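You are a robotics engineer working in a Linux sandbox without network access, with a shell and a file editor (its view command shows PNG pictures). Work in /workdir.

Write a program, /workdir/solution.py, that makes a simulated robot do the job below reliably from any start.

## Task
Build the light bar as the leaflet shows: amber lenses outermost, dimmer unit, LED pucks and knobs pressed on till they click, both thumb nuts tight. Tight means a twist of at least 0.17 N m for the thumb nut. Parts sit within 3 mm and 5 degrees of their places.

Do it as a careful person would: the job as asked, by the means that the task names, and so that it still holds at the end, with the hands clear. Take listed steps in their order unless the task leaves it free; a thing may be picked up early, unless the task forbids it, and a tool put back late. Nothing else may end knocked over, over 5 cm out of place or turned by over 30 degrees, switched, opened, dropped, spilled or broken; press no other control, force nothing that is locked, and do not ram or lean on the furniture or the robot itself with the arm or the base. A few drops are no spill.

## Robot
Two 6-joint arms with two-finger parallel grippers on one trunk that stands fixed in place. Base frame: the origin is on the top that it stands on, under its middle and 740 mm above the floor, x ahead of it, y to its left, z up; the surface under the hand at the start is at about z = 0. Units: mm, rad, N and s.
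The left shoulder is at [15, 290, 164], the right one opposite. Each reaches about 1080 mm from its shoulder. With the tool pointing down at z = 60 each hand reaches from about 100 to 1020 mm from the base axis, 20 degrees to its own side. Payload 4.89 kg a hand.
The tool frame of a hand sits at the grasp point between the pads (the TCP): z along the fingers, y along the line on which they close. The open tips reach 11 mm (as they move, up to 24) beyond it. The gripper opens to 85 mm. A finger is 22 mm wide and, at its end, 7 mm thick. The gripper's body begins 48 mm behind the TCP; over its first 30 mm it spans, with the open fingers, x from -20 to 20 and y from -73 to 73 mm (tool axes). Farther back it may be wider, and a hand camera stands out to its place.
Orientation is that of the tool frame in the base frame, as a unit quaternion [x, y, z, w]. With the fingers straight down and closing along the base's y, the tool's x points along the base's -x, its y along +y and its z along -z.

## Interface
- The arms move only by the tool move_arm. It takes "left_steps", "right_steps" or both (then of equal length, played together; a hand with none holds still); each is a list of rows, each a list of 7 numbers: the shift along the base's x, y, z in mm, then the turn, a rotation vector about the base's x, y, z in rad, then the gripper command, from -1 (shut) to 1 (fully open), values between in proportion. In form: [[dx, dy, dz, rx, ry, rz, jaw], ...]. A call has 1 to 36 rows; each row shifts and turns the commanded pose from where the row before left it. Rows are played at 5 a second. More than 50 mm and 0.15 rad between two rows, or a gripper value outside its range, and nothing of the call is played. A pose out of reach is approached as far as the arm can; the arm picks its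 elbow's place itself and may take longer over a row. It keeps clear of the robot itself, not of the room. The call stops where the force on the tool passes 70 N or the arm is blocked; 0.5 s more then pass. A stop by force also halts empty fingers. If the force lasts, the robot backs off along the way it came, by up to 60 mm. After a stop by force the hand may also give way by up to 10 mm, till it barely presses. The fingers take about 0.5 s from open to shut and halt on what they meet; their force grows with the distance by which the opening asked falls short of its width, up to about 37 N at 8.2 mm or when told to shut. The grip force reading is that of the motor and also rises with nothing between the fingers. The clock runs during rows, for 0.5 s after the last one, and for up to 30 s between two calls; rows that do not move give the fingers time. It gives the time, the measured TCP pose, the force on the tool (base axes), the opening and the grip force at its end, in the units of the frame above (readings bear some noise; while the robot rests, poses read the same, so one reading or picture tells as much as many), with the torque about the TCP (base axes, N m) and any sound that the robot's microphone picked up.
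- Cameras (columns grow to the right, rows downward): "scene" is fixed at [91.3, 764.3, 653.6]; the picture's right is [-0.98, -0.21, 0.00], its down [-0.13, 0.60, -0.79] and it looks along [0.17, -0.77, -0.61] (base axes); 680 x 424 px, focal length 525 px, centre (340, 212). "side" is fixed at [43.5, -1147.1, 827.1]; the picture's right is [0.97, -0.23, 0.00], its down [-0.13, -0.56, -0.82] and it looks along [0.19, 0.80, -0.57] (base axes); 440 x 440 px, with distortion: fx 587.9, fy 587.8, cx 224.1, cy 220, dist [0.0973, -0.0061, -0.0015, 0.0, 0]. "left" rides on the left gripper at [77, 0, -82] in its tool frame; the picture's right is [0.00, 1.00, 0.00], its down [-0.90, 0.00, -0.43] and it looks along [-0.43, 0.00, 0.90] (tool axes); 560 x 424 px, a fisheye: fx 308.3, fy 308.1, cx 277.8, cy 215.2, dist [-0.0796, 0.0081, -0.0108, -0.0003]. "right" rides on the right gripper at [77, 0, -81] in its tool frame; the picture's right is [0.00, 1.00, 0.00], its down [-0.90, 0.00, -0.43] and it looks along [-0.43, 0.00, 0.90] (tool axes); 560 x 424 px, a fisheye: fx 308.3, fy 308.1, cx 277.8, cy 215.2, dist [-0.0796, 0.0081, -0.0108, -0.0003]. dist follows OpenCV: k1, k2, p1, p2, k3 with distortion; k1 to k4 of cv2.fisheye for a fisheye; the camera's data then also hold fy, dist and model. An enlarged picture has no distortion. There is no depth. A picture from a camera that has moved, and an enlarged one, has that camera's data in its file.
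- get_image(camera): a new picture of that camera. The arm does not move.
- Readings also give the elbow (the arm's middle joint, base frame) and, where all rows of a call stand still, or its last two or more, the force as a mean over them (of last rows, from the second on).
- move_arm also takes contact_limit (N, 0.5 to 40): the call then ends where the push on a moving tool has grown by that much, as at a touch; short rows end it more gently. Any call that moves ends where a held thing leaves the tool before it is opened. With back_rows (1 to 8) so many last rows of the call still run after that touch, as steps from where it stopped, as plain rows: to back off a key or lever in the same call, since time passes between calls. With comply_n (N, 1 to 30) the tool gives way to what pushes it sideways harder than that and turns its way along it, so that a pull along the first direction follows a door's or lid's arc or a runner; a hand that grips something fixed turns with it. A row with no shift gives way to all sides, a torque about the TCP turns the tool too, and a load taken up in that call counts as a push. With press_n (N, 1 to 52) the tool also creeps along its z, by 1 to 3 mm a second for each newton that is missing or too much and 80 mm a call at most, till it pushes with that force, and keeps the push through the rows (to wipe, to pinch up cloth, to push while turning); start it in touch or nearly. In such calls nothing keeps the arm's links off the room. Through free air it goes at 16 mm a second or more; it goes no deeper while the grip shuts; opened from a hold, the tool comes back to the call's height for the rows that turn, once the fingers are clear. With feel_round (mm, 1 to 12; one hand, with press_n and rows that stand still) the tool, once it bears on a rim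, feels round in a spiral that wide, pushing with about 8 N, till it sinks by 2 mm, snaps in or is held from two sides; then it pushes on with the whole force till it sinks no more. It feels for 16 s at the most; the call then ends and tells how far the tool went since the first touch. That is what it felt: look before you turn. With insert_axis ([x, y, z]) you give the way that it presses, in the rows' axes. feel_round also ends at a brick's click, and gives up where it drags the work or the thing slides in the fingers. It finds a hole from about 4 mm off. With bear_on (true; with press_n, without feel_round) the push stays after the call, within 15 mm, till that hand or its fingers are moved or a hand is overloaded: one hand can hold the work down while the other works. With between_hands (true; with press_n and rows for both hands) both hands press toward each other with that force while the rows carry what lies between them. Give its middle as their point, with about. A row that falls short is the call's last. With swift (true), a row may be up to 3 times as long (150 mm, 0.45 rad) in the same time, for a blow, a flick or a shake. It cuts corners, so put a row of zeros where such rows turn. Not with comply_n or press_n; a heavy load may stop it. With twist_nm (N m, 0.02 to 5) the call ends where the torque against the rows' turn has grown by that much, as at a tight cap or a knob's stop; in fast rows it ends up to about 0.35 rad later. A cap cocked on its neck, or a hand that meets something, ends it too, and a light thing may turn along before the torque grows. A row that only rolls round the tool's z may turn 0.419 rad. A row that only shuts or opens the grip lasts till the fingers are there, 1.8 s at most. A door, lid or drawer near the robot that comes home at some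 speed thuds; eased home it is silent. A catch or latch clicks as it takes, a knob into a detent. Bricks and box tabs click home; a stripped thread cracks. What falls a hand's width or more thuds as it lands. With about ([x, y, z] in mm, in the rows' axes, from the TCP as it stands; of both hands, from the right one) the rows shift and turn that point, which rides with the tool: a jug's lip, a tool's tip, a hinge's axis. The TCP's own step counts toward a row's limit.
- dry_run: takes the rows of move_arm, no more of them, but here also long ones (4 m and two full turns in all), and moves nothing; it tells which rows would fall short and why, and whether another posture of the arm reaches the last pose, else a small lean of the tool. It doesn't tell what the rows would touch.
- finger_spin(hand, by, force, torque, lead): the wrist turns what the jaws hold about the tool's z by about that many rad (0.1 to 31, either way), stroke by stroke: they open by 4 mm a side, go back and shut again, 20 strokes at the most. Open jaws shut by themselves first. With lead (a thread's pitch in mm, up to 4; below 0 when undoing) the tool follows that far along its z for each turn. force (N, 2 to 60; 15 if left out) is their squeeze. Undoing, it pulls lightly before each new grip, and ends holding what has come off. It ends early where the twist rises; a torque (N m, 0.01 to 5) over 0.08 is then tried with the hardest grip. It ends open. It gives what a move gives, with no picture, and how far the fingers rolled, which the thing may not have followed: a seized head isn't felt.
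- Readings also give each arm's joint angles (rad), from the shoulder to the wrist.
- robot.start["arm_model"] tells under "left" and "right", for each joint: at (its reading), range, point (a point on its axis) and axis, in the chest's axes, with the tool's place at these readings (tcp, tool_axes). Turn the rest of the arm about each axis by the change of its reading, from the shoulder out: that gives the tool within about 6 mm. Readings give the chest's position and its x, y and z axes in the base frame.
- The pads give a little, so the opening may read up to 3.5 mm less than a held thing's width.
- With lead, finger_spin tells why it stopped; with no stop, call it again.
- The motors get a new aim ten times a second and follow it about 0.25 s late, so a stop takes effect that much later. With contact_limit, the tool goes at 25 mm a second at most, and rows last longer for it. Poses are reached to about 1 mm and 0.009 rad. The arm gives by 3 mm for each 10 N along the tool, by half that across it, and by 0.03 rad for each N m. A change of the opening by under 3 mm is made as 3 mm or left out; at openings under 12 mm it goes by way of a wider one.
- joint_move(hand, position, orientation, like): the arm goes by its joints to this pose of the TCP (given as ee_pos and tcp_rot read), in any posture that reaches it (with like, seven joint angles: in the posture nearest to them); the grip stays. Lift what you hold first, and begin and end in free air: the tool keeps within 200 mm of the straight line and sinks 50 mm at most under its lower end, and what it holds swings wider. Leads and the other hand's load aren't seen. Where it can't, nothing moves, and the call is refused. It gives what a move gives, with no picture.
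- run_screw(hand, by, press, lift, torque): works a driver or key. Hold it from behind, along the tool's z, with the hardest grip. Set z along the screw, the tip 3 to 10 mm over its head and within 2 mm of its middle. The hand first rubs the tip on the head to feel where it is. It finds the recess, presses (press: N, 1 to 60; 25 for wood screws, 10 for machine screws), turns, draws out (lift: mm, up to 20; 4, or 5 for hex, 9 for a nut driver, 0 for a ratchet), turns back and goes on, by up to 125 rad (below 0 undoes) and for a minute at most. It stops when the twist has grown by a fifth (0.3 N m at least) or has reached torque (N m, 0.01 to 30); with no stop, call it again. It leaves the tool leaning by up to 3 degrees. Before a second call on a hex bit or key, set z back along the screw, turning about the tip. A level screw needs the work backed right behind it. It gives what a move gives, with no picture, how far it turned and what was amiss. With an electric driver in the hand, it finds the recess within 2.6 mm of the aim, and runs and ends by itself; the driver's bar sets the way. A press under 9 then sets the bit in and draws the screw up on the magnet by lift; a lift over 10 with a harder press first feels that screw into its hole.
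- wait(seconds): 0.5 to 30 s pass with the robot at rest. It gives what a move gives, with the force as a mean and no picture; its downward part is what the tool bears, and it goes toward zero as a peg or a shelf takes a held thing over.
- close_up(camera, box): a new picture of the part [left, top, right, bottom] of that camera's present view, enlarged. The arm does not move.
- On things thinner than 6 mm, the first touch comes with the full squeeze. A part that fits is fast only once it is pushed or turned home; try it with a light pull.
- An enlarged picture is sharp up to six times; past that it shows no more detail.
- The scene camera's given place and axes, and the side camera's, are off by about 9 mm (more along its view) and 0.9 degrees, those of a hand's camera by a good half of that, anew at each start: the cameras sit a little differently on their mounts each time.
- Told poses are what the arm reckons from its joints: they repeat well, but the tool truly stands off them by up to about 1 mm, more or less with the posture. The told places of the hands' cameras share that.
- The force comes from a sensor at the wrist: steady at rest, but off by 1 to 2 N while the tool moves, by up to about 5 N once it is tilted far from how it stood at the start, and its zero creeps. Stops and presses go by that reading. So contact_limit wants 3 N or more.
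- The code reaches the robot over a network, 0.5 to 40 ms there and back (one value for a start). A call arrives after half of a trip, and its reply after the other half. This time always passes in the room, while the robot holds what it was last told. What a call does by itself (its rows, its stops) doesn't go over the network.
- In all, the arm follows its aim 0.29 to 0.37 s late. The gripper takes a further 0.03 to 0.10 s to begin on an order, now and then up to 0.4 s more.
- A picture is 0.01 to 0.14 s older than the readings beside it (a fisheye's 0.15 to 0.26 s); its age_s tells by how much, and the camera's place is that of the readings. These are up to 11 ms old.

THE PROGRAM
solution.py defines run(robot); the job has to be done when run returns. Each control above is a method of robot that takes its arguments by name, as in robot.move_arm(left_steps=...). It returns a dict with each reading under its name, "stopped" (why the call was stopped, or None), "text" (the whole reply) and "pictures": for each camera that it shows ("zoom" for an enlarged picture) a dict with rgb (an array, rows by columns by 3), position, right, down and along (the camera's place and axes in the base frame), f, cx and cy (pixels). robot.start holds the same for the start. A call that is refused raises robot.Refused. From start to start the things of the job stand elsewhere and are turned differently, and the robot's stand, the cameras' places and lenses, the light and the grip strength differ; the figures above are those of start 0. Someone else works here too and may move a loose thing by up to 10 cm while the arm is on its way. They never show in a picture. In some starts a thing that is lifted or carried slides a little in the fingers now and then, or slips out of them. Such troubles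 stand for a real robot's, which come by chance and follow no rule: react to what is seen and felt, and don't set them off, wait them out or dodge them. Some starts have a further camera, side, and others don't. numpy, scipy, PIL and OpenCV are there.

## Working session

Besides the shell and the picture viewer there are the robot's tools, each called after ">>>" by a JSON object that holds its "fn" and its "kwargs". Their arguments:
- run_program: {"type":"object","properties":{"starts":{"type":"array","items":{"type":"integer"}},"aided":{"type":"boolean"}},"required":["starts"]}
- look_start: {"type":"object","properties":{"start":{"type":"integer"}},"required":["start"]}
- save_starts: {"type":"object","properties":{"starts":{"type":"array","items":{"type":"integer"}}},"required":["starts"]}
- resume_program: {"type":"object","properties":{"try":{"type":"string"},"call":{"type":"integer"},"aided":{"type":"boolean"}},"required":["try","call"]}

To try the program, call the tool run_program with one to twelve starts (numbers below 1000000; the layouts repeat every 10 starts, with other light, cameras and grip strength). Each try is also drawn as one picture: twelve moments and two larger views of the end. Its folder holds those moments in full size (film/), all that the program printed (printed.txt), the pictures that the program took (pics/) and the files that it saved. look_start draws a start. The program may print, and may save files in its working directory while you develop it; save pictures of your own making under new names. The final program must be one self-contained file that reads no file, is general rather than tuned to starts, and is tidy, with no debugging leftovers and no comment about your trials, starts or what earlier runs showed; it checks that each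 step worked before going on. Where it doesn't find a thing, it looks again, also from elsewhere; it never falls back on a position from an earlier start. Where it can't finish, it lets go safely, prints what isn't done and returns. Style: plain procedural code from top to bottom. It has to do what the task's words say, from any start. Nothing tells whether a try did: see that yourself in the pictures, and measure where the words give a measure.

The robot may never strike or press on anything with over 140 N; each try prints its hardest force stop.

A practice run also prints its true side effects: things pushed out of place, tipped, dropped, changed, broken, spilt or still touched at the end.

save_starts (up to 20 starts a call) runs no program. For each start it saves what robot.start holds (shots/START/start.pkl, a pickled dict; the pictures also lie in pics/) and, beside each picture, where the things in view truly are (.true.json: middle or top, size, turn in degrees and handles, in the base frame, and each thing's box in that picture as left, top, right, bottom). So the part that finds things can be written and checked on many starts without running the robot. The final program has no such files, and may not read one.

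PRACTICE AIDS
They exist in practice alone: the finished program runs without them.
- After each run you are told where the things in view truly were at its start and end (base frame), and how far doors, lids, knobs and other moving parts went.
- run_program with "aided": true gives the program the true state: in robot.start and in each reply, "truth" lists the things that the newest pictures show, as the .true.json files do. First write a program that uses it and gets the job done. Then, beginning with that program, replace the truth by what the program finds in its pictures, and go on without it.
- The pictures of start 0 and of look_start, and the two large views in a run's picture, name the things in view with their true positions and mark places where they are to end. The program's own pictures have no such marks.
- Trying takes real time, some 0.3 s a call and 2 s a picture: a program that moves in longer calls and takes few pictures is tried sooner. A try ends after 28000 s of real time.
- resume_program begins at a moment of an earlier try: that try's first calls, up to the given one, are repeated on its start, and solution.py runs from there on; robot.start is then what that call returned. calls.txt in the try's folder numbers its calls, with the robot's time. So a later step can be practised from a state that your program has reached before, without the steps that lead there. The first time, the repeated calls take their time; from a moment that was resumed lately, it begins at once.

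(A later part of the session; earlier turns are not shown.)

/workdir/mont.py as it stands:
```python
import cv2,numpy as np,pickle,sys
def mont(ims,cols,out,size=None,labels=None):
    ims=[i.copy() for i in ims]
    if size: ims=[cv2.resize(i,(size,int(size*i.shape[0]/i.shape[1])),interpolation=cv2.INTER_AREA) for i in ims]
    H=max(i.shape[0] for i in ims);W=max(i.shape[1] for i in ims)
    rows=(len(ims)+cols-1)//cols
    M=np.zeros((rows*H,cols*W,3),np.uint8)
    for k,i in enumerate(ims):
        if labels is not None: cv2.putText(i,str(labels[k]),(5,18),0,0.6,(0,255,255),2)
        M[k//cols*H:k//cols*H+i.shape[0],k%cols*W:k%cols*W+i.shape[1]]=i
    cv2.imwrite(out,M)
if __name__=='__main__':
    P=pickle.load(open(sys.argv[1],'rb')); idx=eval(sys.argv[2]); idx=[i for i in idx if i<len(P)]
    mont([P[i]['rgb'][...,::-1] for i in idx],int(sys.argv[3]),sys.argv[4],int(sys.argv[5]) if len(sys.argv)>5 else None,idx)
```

View /workdir/v/a.png

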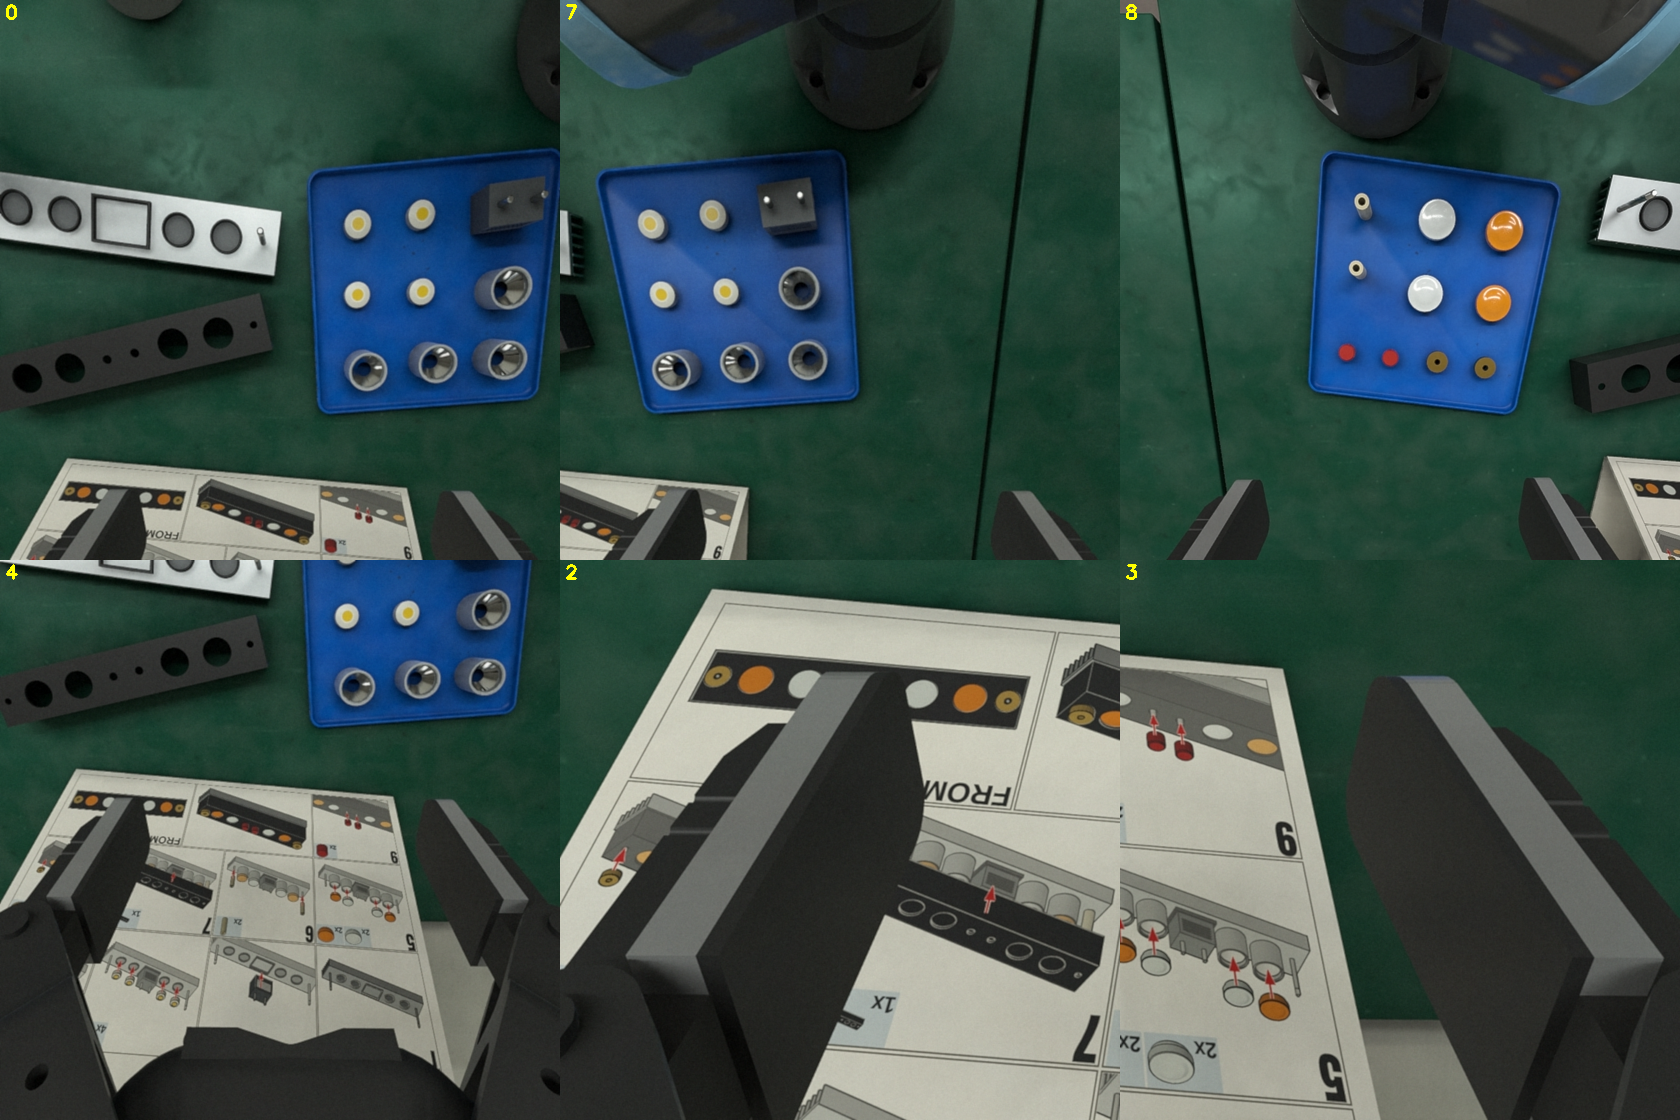

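View /workdir/v/b.png

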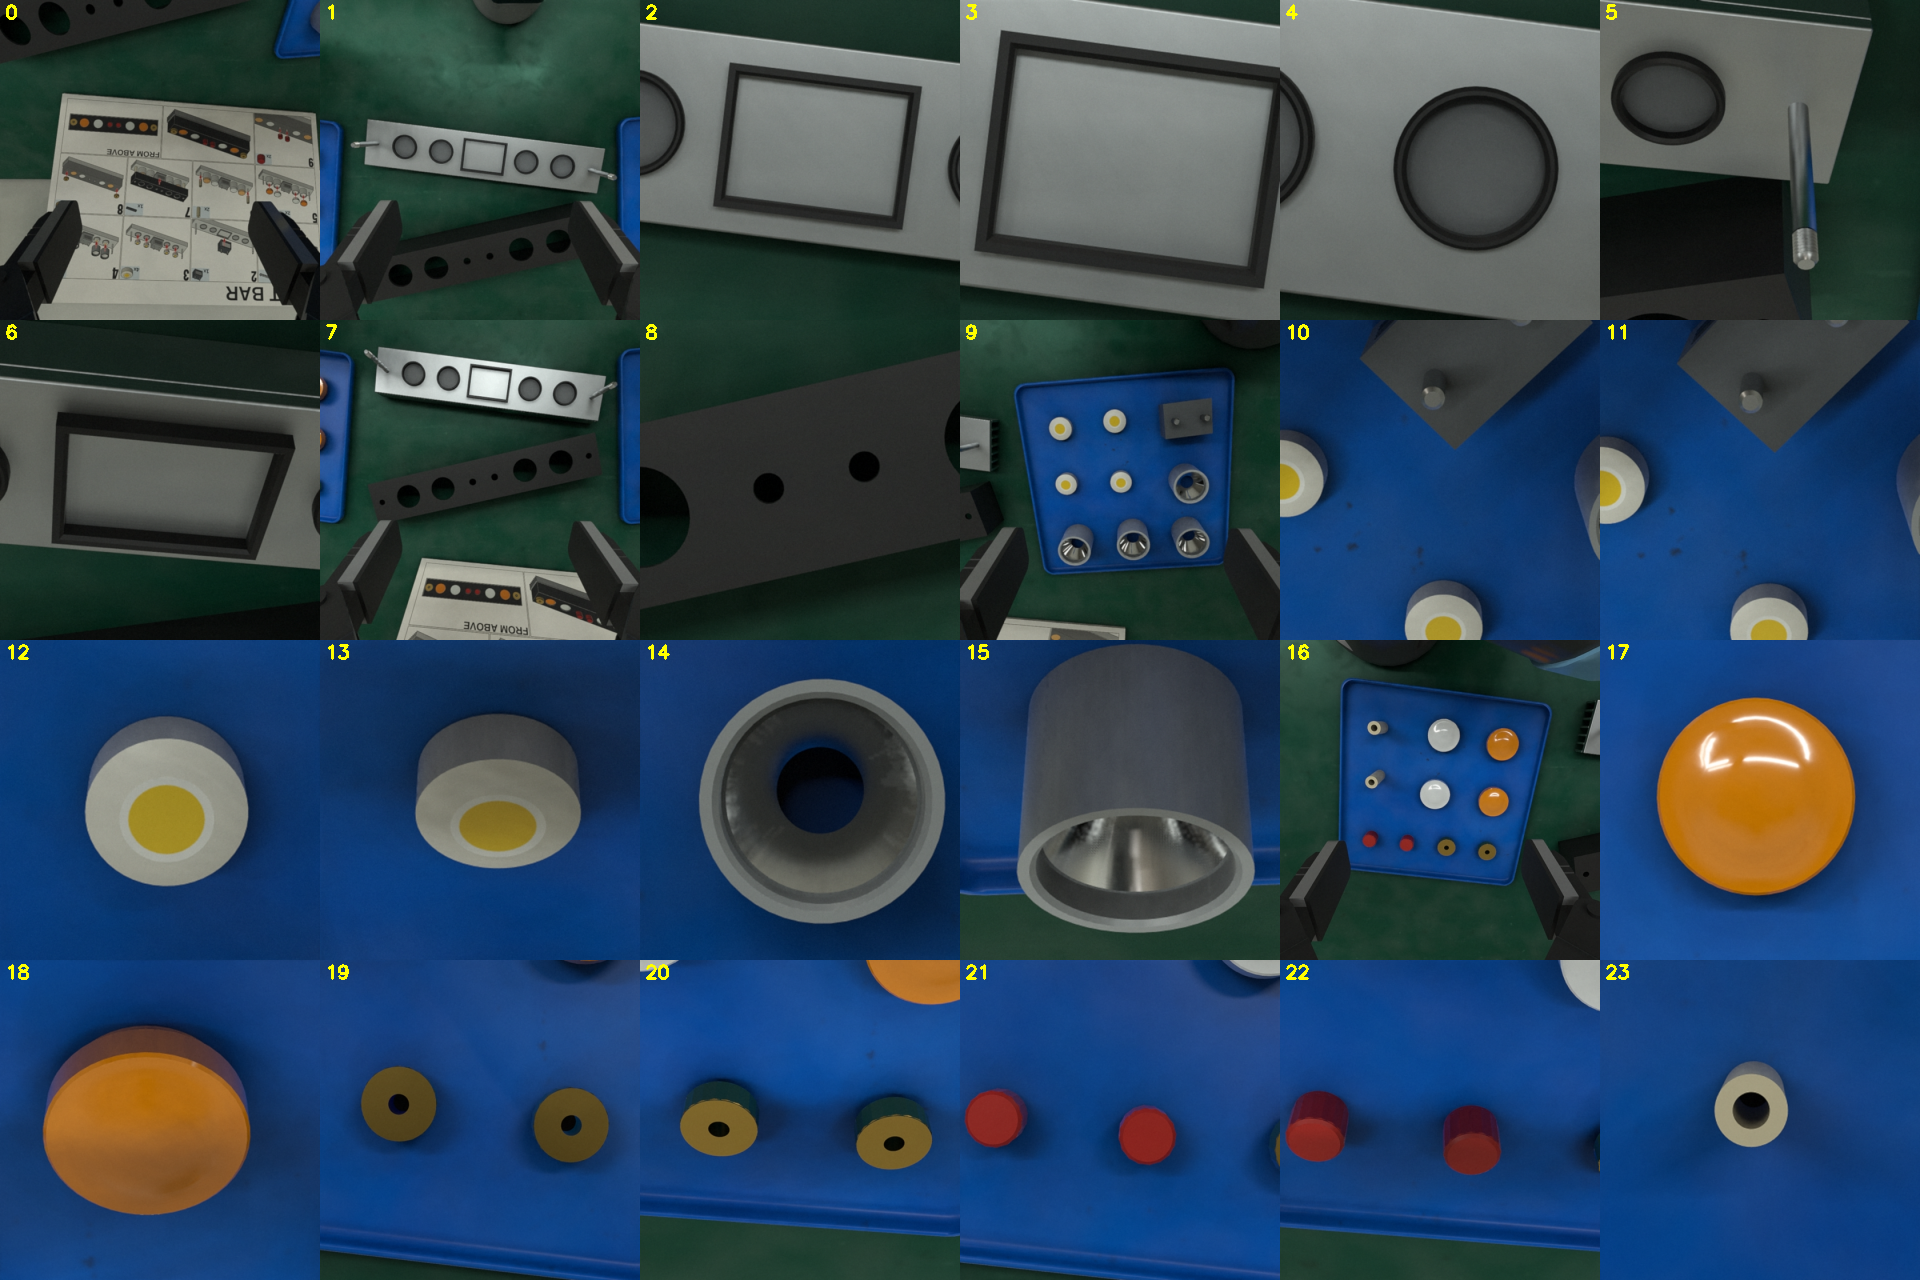

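```bash
cd /workdir && head -30 m1.py && echo ------ && head -50 m2.py && python3 -c "
import json,glob
for s in range(10):
    T={}
    for f in glob.glob(f'shots/{s}/pics/*.true.json'):
        for t in json.load(open(f))['things']: T[(t['name'],tuple(t['centre']))]=t
    print(s,[(t['name'][:6],t['centre'][:2],t['yaw'],t['foot_top_z']) for t in T.values() if t['name'] in('heat sink','dimmer unit','light bar cover')], {(t['name'][:4],tuple(t['size'])) for t in T.values()} if s in (0,5) else len({(t['name'][:4],tuple(t['size'])) for t in T.values()}))
"; sed -n 1,40p runs/008_start0/printed.txt | cut -c1-400
```

```text
from meas import *
np.set_printoptions(precision=3,suppress=True,linewidth=200)
P=pickle.load(open('runs/009_start0/save.pkl','rb'))
V=[p for p in P if p['name']=='sink']
def sink(g):
    r1,r2,Ro,Ri,H,Hi,Hf,A,B,Ai,Bi,FH,FHi,L,Wd=g
    E=[rect(0,0,0,L,Wd,-1,0,60,12),rect(0,0,0,A,B,1,1),rect(0,0,FH,A,B,1,-1),rect(0,0,0,Ai,Bi,-1,-1),rect(0,0,FHi,Ai,Bi,-1,1)]
    for x in (-r2,-r1,r1,r2): E+=[circle(x,0,0,Ro,1,1),circle(x,0,H,Ro,1,-1),circle(x,0,Hf,Ri,-1,-1),circle(x,0,Hi,Ri,-1,1)]
    return np.vstack(E)
x=dict(left=np.zeros(7),right=np.zeros(7),pose=[225,-32,20,-97,0,0],g=[55,103,16,13.4,4,3,0.2,29,22,25.4,18.4,4,2.5,156,30])
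def model(x,i): return x[V[i]['hand']],place(sink(x['g']),x['pose'])
x=solve(V,model,x,dict(left=range(6),right=range(6),pose=range(4)),[-40,8,6]);print(x)
x=solve(V,model,x,dict(left=range(6),right=range(6),pose=range(6),g=range(15)),[6,4,3,2]);print(x)
pickle.dump(x,open('cal0.pkl','wb'))
mont([draw(V[i],*model(x,i)) for i in (1,5,7,9)],2,'v/a.png')
x=solve(V,model,x,dict(left=range(7),right=range(7),pose=range(6),g=range(15)),[3,2]);print(x)
------
from meas import *
np.set_printoptions(precision=2,suppress=True,linewidth=200)
P=pickle.load(open('runs/009_start0/save.pkl','rb')); Q=pickle.load(open('runs/003_start0/save.pkl','rb'))
cal=pickle.load(open('cal0.pkl','rb'))
out=[]
def go(name,V,fn,g,pose,freeg,rads=(-30,10,6,4,3),fp=(0,1,2),show=1):
    x=dict(g=g,**{f'p{i}':pose for i in range(len(V))})
    def model(x,i): return cal[V[i]['hand']],place(fn(*x['g']),x[f'p{i}'])
    x=solve(V,model,x,{f'p{i}':(0,1) for i in range(len(V))},rads[:2],False)
    x=solve(V,model,x,dict(g=freeg,**{f'p{i}':fp for i in range(len(V))}),rads[1:]); print(name,x)
    out.extend(draw(V[i],*model(x,i)) for i in range(len(V)-show,len(V)))
go('puck',[Q[12],Q[13]],lambda R,H,r,h:np.vstack([circle(0,0,H,R,-1),circle(0,0,0,R,0,1),circle(0,0,h,r,0)]),[13,10,6,12.2],[292,207,4,0,0,0],range(1,4))
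go('cup',[Q[14],Q[15]],lambda R,H,r,h,r2:np.vstack([circle(0,0,H,R,-1),circle(0,0,0,R,0,1),circle(0,0,H,r,1),circle(0,0,h,r2,1)]),[20,34.5,18,33.5,17],[371,218,4,0,0,0],range(1,5))
go('lens',[Q[17],Q[18],P[48],P[47]],lambda R,H,h,r,z:np.vstack([circle(0,0,H,R,-1),circle(0,0,h,R,0,1),circle(0,0,z,r,0,1)]),[19,13.5,5.5,16,0],[298,-293,4,0,0,0],range(1,4))
go('sleeve',[Q[23],P[49]],lambda R,H,r:np.vstack([circle(0,0,H,R,-1),circle(0,0,0,R,0,1),circle(0,0,H,r,1)]),[7,43,3.5],[264,-440,4,0,0,0],range(1,3))
go('dimmer',[P[44],P[45],P[46]],lambda a,b,H,s,r,h:np.vstack([rect(0,0,H,a,b,0),circle(s,0,h,r,-1,0,16),circle(-s,0,h,r,-1,0,16)]),[25,18,40,15,2.3,56],[211,345,4,-82,0,0],[1,3,4,5],fp=(0,1,2,3))
def cover(a,b,H,r1,r2,R,s,rs,t,rt):
    return np.vstack([rect(0,0,H,a,b,0,0,40,10)]+[circle(k*x,0,H,r,1,0,n) for k in(1,-1) for x,r,n in((r1,R,40),(r2,R,40),(s,rs,16),(t,rt,16))])
go('cover',[p for p in P if p['name']=='cover'][::-1],cover,[154,28,46,56,104,15.5,15,4.5,143,3.8],[354,-39,0,-77,0,0],[0,1,3,5,6,7,8,9],fp=(0,1,2,3))
V=[p for p in P if p['name']=='stud' and p['hand']=='left']
go('stud',V[::-1],lambda s,H,r,h,R:np.vstack([rect(0,0,0,155.65,29.75,-1,0,60,20)]+[np.vstack([circle(k*s,0,H,r,0,0,24),circle(k*s,0,0,R,0,1,16),circle(k*104,0,0,15.9,1,1),circle(k*104,0,3,15.9,1,-1)]) for k in (1,-1)]),[143,55,2,53,3],[*cal['pose'][:4],0,0],[0,1,2],rads=(-20,8,6,4,3),fp=(0,1,2,3))
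def ray(p,u,v,z):
    C,A=cam(p,cal[p['hand']]); d=A.T@[(u-p['cx']+.5)/p['f'],(v-p['cy']+.5)/p['f'],1]; return C+d*(z-C[2])/d[2]
a=ray(Q[19],137,252,14); go('nut',[Q[19],Q[20]],lambda R,H,r,R2:np.vstack([circle(0,0,H,R,0),circle(0,0,0,R2,0,1),circle(0,0,H,r,1)]),[11.6,10,3.2,12],[a[0],a[1],4,0,0,0],range(3),fp=(0,1))
a=ray(Q[21],327,308,19); go('knob',[Q[21],Q[22]],lambda R,H,r,h:np.vstack([circle(0,0,h,R,0,-1),circle(0,0,0,R,0,1),circle(0,0,H,r,-1)]),[9,15,8,14],[a[0],a[1],4,0,0,0],range(4),fp=(0,1))
mont(out,3,'v/a.png',480)
0 [('heat s', [225.0, -32.0], -97.0, [0.0, 79.0]), ('light ', [354.0, -39.0], -77.0, [0.0, 46.0]), ('dimmer', [211.0, 345.0], -82.0, [4.0, 60.0])] {('ambe', (38.0, 38.0, 18.0)), ('ligh', (308.0, 56.0, 46.0)), ('dimm', (50.0, 36.0, 56.0)), ('led ', (26.0, 26.0, 12.0)), ('refl', (40.0, 40.0, 34.0)), ('heat', (312.0, 60.0, 79.0)), ('spac', (14.0, 14.0, 43.0)), ('opal', (38.0, 38.0, 18.0))}
1 [('heat s', [197.0, 114.0], -96.0, [0.0, 79.0]), ('light ', [382.0, 133.0], -95.0, [0.0, 46.0]), ('dimmer', [284.0, 505.0], -86.0, [4.0, 60.0])] 8
2 [('heat s', [187.0, -82.0], 88.0, [0.0, 79.0]), ('light ', [356.0, -71.0], 70.0, [0.0, 46.0]), ('dimmer', [187.0, 329.0], -79.0, [4.0, 60.0])] 8
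3 [('heat s', [251.0, -71.0], -96.0, [0.0, 79.0]), ('light ', [387.0, -102.0], -96.0, [0.0, 46.0]), ('dimmer', [190.0, 348.0], -90.0, [4.0, 60.0])] 8
4 [('heat s', [229.0, 11.0], -89.0, [0.0, 79.0]), ('light ', [356.0, 5.0], -86.0, [0.0, 46.0]), ('dimmer', [202.0, 406.0], -87.0, [4.0, 60.0])] 8
5 [('heat s', [272.0, 18.0], -90.0, [0.0, 79.0]), ('light ', [412.0, 6.0], -113.0, [0.0, 46.0]), ('dimmer', [269.0, 444.0], -97.0, [4.0, 60.0])] {('ambe', (38.0, 38.0, 18.0)), ('ligh', (308.0, 56.0, 46.0)), ('dimm', (50.0, 36.0, 56.0)), ('led ', (26.0, 26.0, 12.0)), ('refl', (40.0, 40.0, 34.0)), ('heat', (312.0, 60.0, 79.0)), ('spac', (14.0, 14.0, 43.0)), ('opal', (38.0, 38.0, 18.0))}
6 [('heat s', [235.0, -91.0], -88.0, [0.0, 79.0]), ('light ', [392.0, -77.0], -81.0, [0.0, 46.0]), ('dimmer', [164.0, 296.0], -86.0, [4.0, 60.0])] 8
7 [('heat s', [255.0, 12.0], -89.0, [0.0, 79.0]), ('light ', [429.0, 10.0], 100.0, [0.0, 46.0]), ('dimmer', [209.0, 411.0], -63.0, [4.0, 60.0])] 8
8 [('heat s', [181.0, -70.0], 117.0, [0.0, 79.0]), ('light ', [392.0, -32.0], -93.0, [0.0, 46.0]), ('dimmer', [255.0, 372.0], -99.0, [4.0, 60.0])] 8
9 [('heat s', [227.0, 21.0], -95.0, [0.0, 79.0]), ('light ', [364.0, 49.0], -100.0, [0.0, 46.0]), ('dimmer', [205.0, 425.0], -84.0, [4.0, 60.0])] 8
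```

```bash
cd /workdir && python3 -c "
import cv2
from mont import mont
mont([cv2.imread(f'shots/{s}/pics/000_scene.png') for s in range(12)],3,'v/a.png',640,list(range(12)))"
```

```text
(no output)
```

View /workdir/v/a.png

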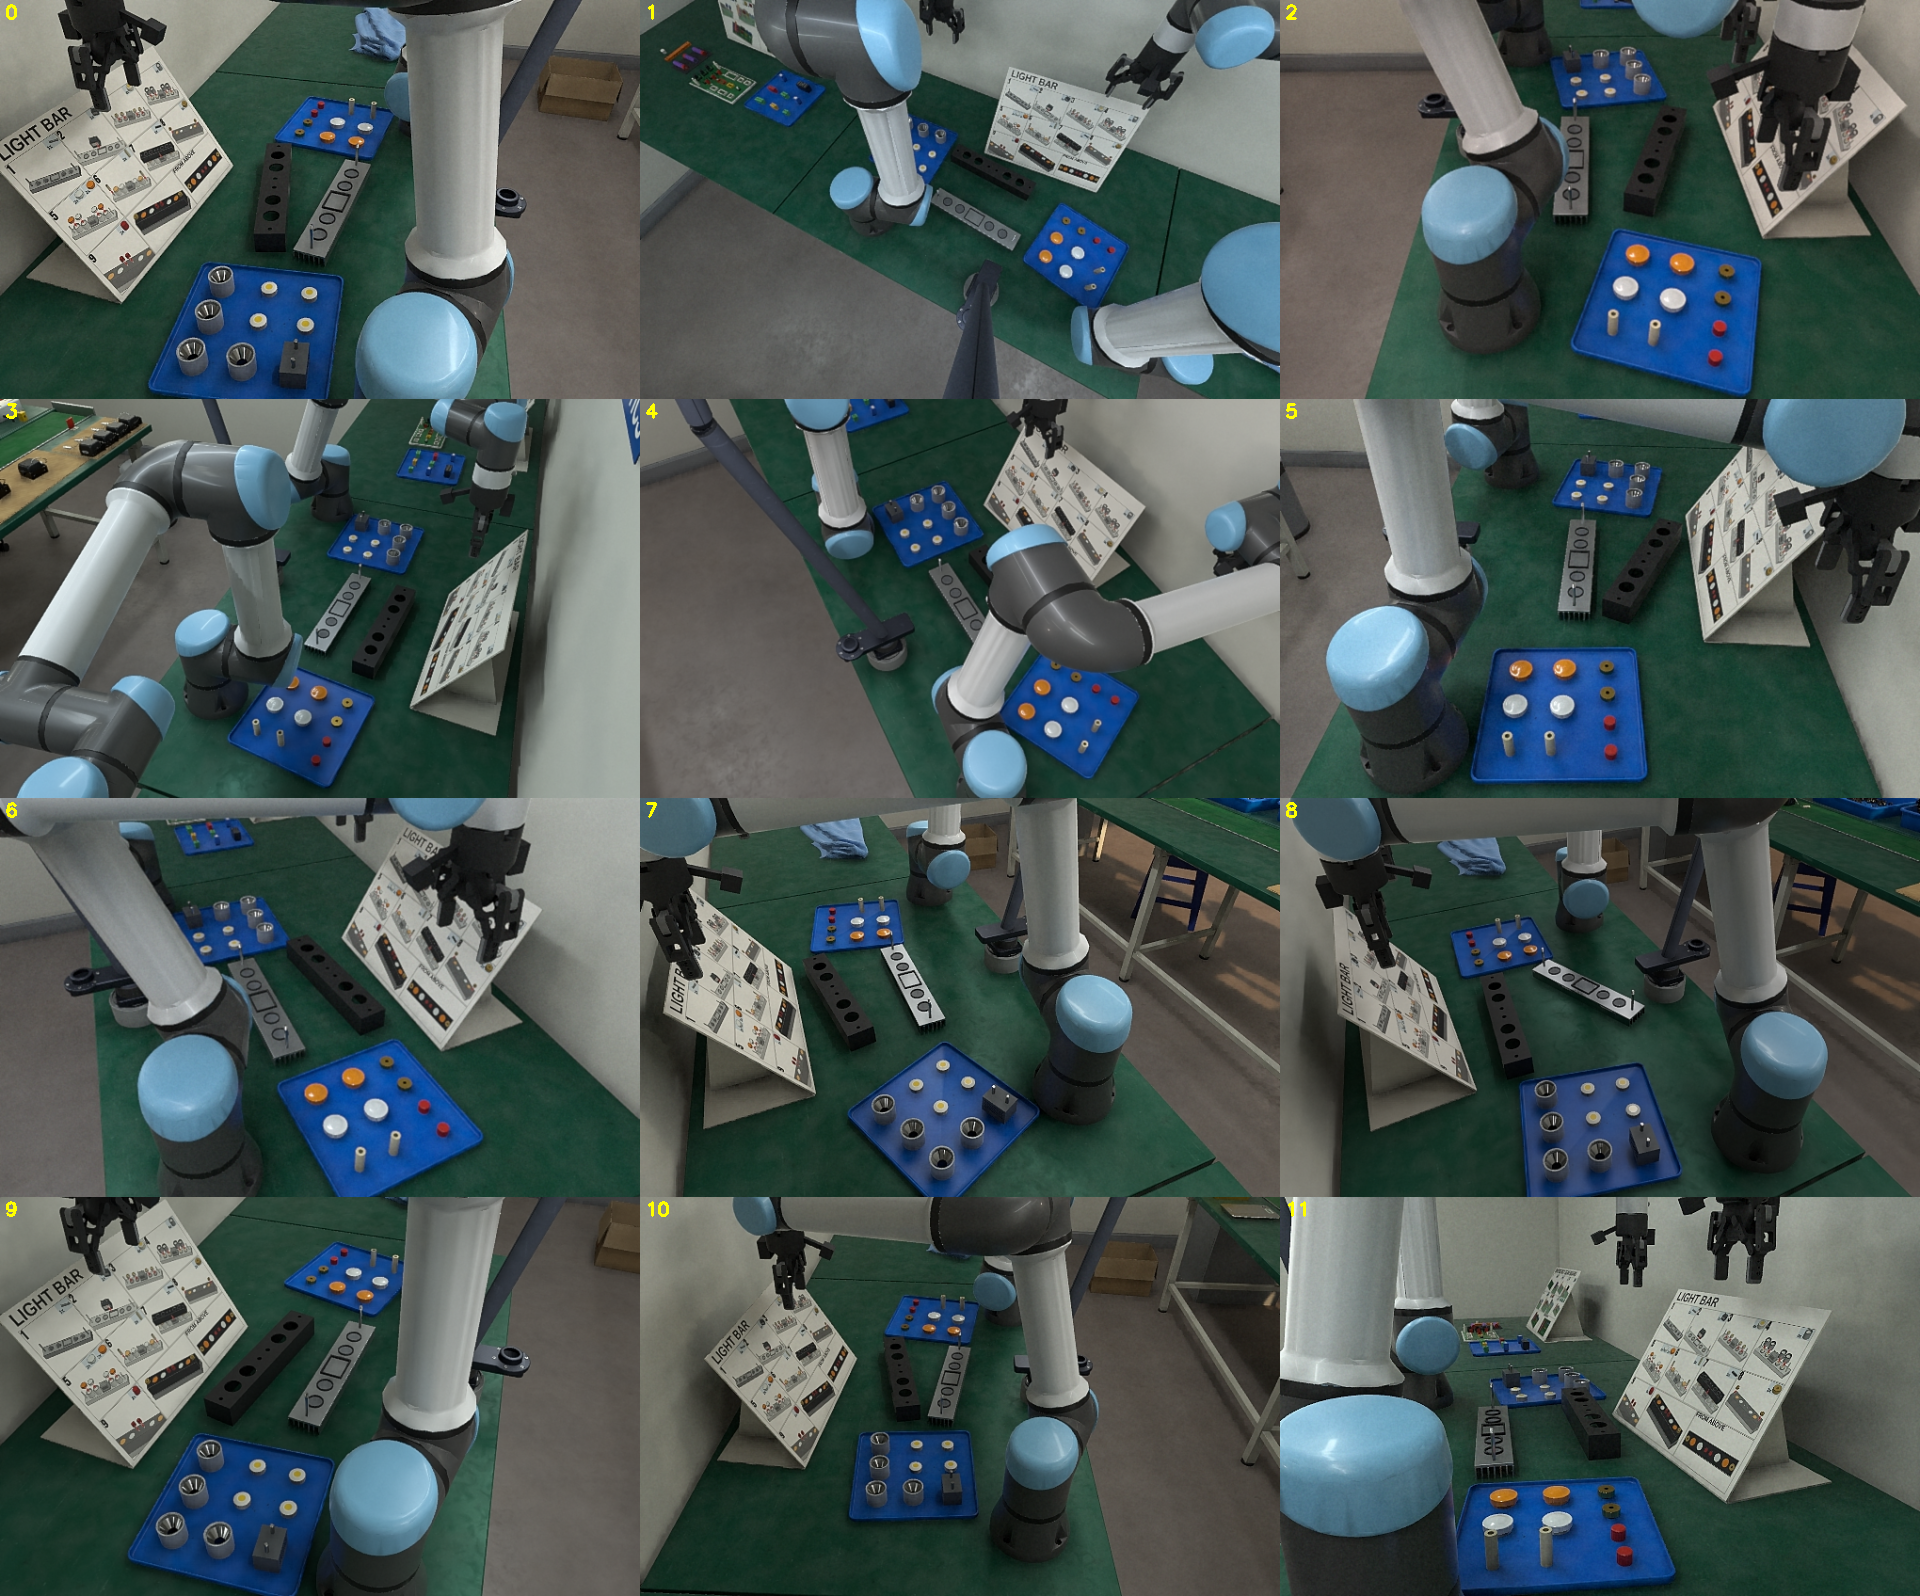

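```bash
cd /workdir && python3 -c "
import pickle,numpy as np
np.set_printoptions(precision=2,suppress=True,linewidth=200)
P=pickle.load(open('runs/011_start0/save.pkl','rb'))
p0=np.array(P[0]['state']['left_ee_pos']);c0=P[0]['position']
for p in P: print(p['name'][:3],np.array(p['state']['left_ee_pos'])-p0,p['position']-c0,np.array(p['state']['left_ee_pos'])-p0-p['name'][:3],p['state']['left_joint angles'])
P=pickle.load(open('runs/010_start0/save.pkl','rb'))
for p in P[:5]: print(p['along'],p['f'],p['cx'],p['cy'])
print(P[0]['state'])
"; cat e8.py
```

```text
[0.2 0.  0. ] [0. 0. 0.] [0. 0. 0.] [-0.2  0.   0. ] [0.955, 0.124, 0.0, 2.051, 2.175, 1.571, -0.613]
[0.4 0.  0. ] [0. 0. 0.] [0. 0. 0.] [-0.4  0.   0. ] [0.955, 0.124, 0.0, 2.051, 2.175, 1.571, -0.613]
[0.6 0.  0. ] [0. 0. 0.] [0. 0. 0.] [-0.6  0.   0. ] [0.955, 0.124, 0.0, 2.051, 2.175, 1.571, -0.613]
[0.8 0.  0. ] [1.  0.3 0.2] [1.  0.1 0.2] [0.2 0.3 0.2] [0.953, 0.124, 0.0, 2.049, 2.175, 1.571, -0.614]
[1. 0. 0.] [1.  0.3 0.2] [1.  0.1 0.2] [0.  0.3 0.2] [0.953, 0.124, 0.0, 2.049, 2.175, 1.571, -0.614]
[1.2 0.  0. ] [1.  0.3 0.2] [1.  0.1 0.2] [-0.2  0.3  0.2] [0.953, 0.124, 0.0, 2.049, 2.175, 1.571, -0.614]
[1.4 0.  0. ] [1.  0.3 0.2] [1.  0.1 0.2] [-0.4  0.3  0.2] [0.953, 0.124, 0.0, 2.049, 2.175, 1.571, -0.614]
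[1.6 0.  0. ] [1.  0.3 0.2] [1.  0.1 0.2] [-0.6  0.3  0.2] [0.953, 0.124, 0.0, 2.049, 2.175, 1.571, -0.614]
[1.8 0.  0. ] [2.  0.5 0. ] [2.1 0.3 0.3] [0.2 0.5 0. ] [0.951, 0.126, 0.0, 2.049, 2.175, 1.571, -0.616]
[2. 0. 0.] [2.  0.5 0.1] [2.1 0.3 0.4] [0.  0.5 0.1] [0.951, 0.126, 0.0, 2.049, 2.175, 1.571, -0.616]
[2.2 0.  0. ] [2.  0.5 0.1] [2.1 0.3 0.4] [-0.2  0.5  0.1] [0.951, 0.126, 0.0, 2.049, 2.175, 1.571, -0.616]
[2.4 0.  0. ] [2.  0.5 0.1] [2.1 0.3 0.4] [-0.4  0.5  0.1] [0.951, 0.126, 0.0, 2.049, 2.175, 1.571, -0.616]
[2.2 0.  0. ] [2.  0.5 0.1] [2.1 0.3 0.4] [-0.2  0.5  0.1] [0.951, 0.126, 0.0, 2.049, 2.175, 1.571, -0.616]
[2. 0. 0.] [2.  0.5 0.1] [2.1 0.3 0.4] [0.  0.5 0.1] [0.951, 0.126, 0.0, 2.049, 2.175, 1.571, -0.616]
[1.8 0.  0. ] [2.  0.5 0.1] [2.1 0.3 0.4] [0.2 0.5 0.1] [0.951, 0.126, 0.0, 2.049, 2.175, 1.571, -0.616]
[1.6 0.  0. ] [2.  0.5 0.1] [2.1 0.3 0.4] [0.4 0.5 0.1] [0.951, 0.126, 0.0, 2.049, 2.175, 1.571, -0.616]
[1.4 0.  0. ] [0.8 0.2 0. ] [ 0.9 -0.1  0.2] [-0.6  0.2  0. ] [0.953, 0.124, 0.0, 2.049, 2.175, 1.571, -0.614]
[1.2 0.  0. ] [ 0.8  0.2 -0.1] [ 0.9 -0.1  0.2] [-0.4  0.2 -0.1] [0.953, 0.124, 0.0, 2.049, 2.175, 1.571, -0.614]
[1. 0. 0.] [ 0.8  0.2 -0.1] [ 0.9 -0.1  0.2] [-0.2  0.2 -0.1] [0.953, 0.124, 0.0, 2.049, 2.175, 1.571, -0.614]
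[0.8 0.  0. ] [ 0.8  0.2 -0.1] [ 0.9 -0.1  0.2] [ 0.   0.2 -0.1] [0.953, 0.124, 0.0, 2.049, 2.175, 1.571, -0.614]
[0.6 0.  0. ] [ 0.8  0.2 -0.1] [ 0.9 -0.1  0.2] [ 0.2  0.2 -0.1] [0.953, 0.124, 0.0, 2.049, 2.175, 1.571, -0.614]
[0.4 0.  0. ] [0.3 0.  0. ] [0.2 0.  0. ] [-0.1  0.   0. ] [0.955, 0.124, 0.0, 2.051, 2.175, 1.571, -0.613]
[0.2 0.  0. ] [0.3 0.  0. ] [ 0.2  0.  -0.1] [0.1 0.  0. ] [0.955, 0.124, 0.0, 2.051, 2.175, 1.571, -0.613]
[0. 0. 0.] [ 0.3  0.  -0.1] [ 0.2  0.  -0.1] [ 0.3  0.  -0.1] [0.955, 0.124, 0.0, 2.051, 2.175, 1.571, -0.613]
[ 1.1  -1.84 -3.67] [ 0.7 -1.8 -3.9] [ 0.8 -1.9 -3.6] [-0.4   0.04 -0.23] [0.955, 0.134, 0.0, 2.051, 2.185, 1.571, -0.611]
[-3.87  2.51  3.3 ] [-3.7  2.4  3.4] [-3.6  2.4  3.4] [ 0.17 -0.11  0.1 ] [0.958, 0.112, 0.0, 2.054, 2.166, 1.571, -0.609]
[0.85 1.84 0.35] [0.9 1.8 0.1] [1.1 1.7 0.3] [ 0.05 -0.04 -0.25] [0.951, 0.12, 0.0, 2.054, 2.175, 1.571, -0.616]
[ 3.48  2.53 -3.98] [ 2.8  2.4 -4.1] [ 3.   2.1 -3.9] [-0.68 -0.13 -0.12] [0.946, 0.127, 0.0, 2.058, 2.187, 1.571, -0.62]
[ 2.86 -3.73  1.84] [ 2.7 -3.6  1.8] [ 2.8 -3.6  2. ] [-0.16  0.13 -0.04] [0.955, 0.131, 0.0, 2.037, 2.168, 1.571, -0.613]
[-2.59  2.91  0.33] [-2.9  3.   0.5] [-2.9  2.6  0.7] [-0.31  0.09  0.17] [0.956, 0.115, 0.0, 2.059, 2.175, 1.571, -0.611]
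[-1.6  -0.62 -3.77] [-2.3 -0.6 -3.6] [-2.1 -1.1 -3.5] [-0.7   0.02  0.17] [0.96, 0.131, 0.0, 2.054, 2.185, 1.571, -0.607]
[-3.01  1.36  1.18] [-2.8  1.4  1. ] [-2.7  1.2  1.1] [ 0.21  0.04 -0.18] [0.958, 0.119, 0.0, 2.054, 2.173, 1.571, -0.609]
[ 0.92 -0.93  3.98] [ 0.9 -1.1  4. ] [ 0.7 -1.3  4.2] [-0.02 -0.17  0.02] [0.955, 0.122, 0.0, 2.04, 2.162, 1.571, -0.613]
[3.85 1.48 1.2 ] [3.4 1.7 0.7] [3.6 1.5 1.1] [-0.45  0.22 -0.5 ] [0.946, 0.122, 0.0, 2.049, 2.171, 1.571, -0.62]
[ 1.51 -0.89 -2.92] [ 1.3 -0.9 -3. ] [ 1.1 -1.  -2.7] [-0.21 -0.01 -0.08] [0.953, 0.131, 0.0, 2.051, 2.182, 1.571, -0.613]
[ 1.77  0.2  -1.52] [ 1.8  0.6 -2. ] [ 1.9  0.3 -1.9] [ 0.03  0.4  -0.48] [0.951, 0.127, 0.0, 2.053, 2.18, 1.571, -0.616]
[-0.11  3.12  3.47] [0.2 3.2 2.9] [0.5 3.1 3.3] [ 0.31  0.08 -0.57] [0.949, 0.113, 0.0, 2.054, 2.166, 1.571, -0.616]
[-1.14  0.57 -1.43] [-1.4  0.8 -1. ] [-1.4  0.5 -0.8] [-0.26  0.23  0.43] [0.956, 0.124, 0.0, 2.054, 2.178, 1.571, -0.611]
[ 0.75 -1.3  -0.87] [ 0.8 -1.3 -1. ] [ 0.8 -1.6 -0.8] [ 0.05 -0.   -0.13] [0.955, 0.129, 0.0, 2.047, 2.176, 1.571, -0.613]
[ 3.12 -2.18  0.99] [ 2.8 -1.9  0.9] [ 2.9 -2.2  1.3] [-0.32  0.28 -0.09] [0.951, 0.129, 0.0, 2.04, 2.171, 1.571, -0.614]
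[-3.33  2.66  2.3 ] [-3.8  2.4  2.1] [-3.8  2.3  2.3] [-0.47 -0.26 -0.2 ] [0.958, 0.113, 0.0, 2.056, 2.169, 1.571, -0.609]
[-2.09  3.01 -3.53] [-2.4  2.7 -3.8] [-2.3  2.4 -3.6] [-0.31 -0.31 -0.27] [0.955, 0.122, 0.0, 2.063, 2.187, 1.571, -0.613]
[-1.31 -2.8  -0.4 ] [-1.9 -2.7 -0.6] [-1.9 -2.8 -0.3] [-0.59  0.1  -0.2 ] [0.962, 0.129, 0.0, 2.046, 2.175, 1.571, -0.606]
[ 2.37 -2.15 -3.58] [ 2.2 -2.7 -3.6] [ 2.1 -3.  -3.3] [-0.17 -0.55 -0.02] [0.955, 0.138, 0.0, 2.046, 2.183, 1.571, -0.613]
[ 0.27 -0.   -0.96] 379.1 279.3 420.6
[ 0.27 -0.   -0.96] 346.0 279.3 413.5
[ 0.27 -0.   -0.96] 1015.1 719.4 -72.1
[ 0.27 -0.   -0.96] 995.2 -171.2 -68.4
[ 0.27 -0.   -0.96] 354.0 274.1 173.6
{'stopped': None, 'text': "time: 1.7\nleft_ee_pos: [370.0, 130.1, 350.2]\nleft_tcp_rot: [0.0, 0.996, -0.002, -0.084]\nleft_contact_force: [-0.2, 0.1, -0.4]\nleft_ft_torque: [-0.01, 0.0, 0.0]\nleft_gripper_width: 85.1\nleft_grasp_force: 0.1\nleft_joint angles: [0.391, -0.133, 0.0, 1.656, 1.37, 1.504, 0.386]\nleft_elbow: [5.1, 434.9, 584.9]\nright_ee_pos: [496.9, -404.7, 339.4]\nright_tcp_rot: [0.0, 1.0, -0.001, -0.001]\nright_contact_force: [0.0, 0.0, 0.1]\nright_ft_torque: [0.0, 0.0, 0.0]\nright_gripper_width: 85.1\nright_grasp_force: 0.0\nright_joint angles: [-0.276, -0.178, 0.0, 1.751, 1.573, 1.573, -0.276]\nright_elbow: [-11.1, -393.1, 581.8]\nleft joints allow a turn about the tool's z of: [3.316, -2.618]\nchest position: [0.0, 0.1, 164.1]\nchest axes: [[1.0, 0.0001, 0.0], [-0.0001, 1.0, 0.0], [0.0, 0.0, 1.0]]", 'time': 1.7, 'left_ee_pos': [370.0, 130.1, 350.2], 'left_tcp_rot': [0.0, 0.996, -0.002, -0.084], 'left_contact_force': [-0.2, 0.1, -0.4], 'left_ft_torque': [-0.01, 0.0, 0.0], 'left_gripper_width': 85.1, 'left_grasp_force': 0.1, 'left_joint angles': [0.391, -0.133, 0.0, 1.656, 1.37, 1.504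, 0.386], 'left_elbow': [5.1, 434.9, 584.9], 'right_ee_pos': [496.9, -404.7, 339.4], 'right_tcp_rot': [0.0, 1.0, -0.001, -0.001], 'right_contact_force': [0.0, 0.0, 0.1], 'right_ft_torque': [0.0, 0.0, 0.0], 'right_gripper_width': 85.1, 'right_grasp_force': 0.0, 'right_joint angles': [-0.276, -0.178, 0.0, 1.751, 1.573, 1.573, -0.276], 'right_elbow': [-11.1, -393.1, 581.8], "left joints allow a turn about the tool's z of": [3.316, -2.618], 'chest position': [0.0, 0.1, 164.1], 'chest axes': [[1.0, 0.0001, 0.0], [-0.0001, 1.0, 0.0], [0.0, 0.0, 1.0]]}
def run(robot):
    S['r']=robot.start
    goto(robot,'left',[420,107,330],DOWN)
    tgt=np.array([225,-45,120.]); R=Rz(-90)@DOWN
    goto(robot,'left',tgt,R)
    c=np.zeros(6); t=time.time()
    def step(d):
        nonlocal c
        c=c+d
        S['r']=robot.move_arm(left_steps=[[*map(float,d),1]]+[[0,0,0,0,0,0,1]]*2); zoom(robot,'left',cbox(200),c.copy())
    for d in [0.2]*12+[-0.2]*12:
        v=np.zeros(6); v[0]=d; step(v)
    rng=np.random.default_rng(0)
    for k in range(20):
        v=np.zeros(6); v[:3]=rng.uniform(-4,4,3); step(v-c)
    print(time.time()-t)
    pickle.dump(SAVE,open('save.pkl','wb'))
```

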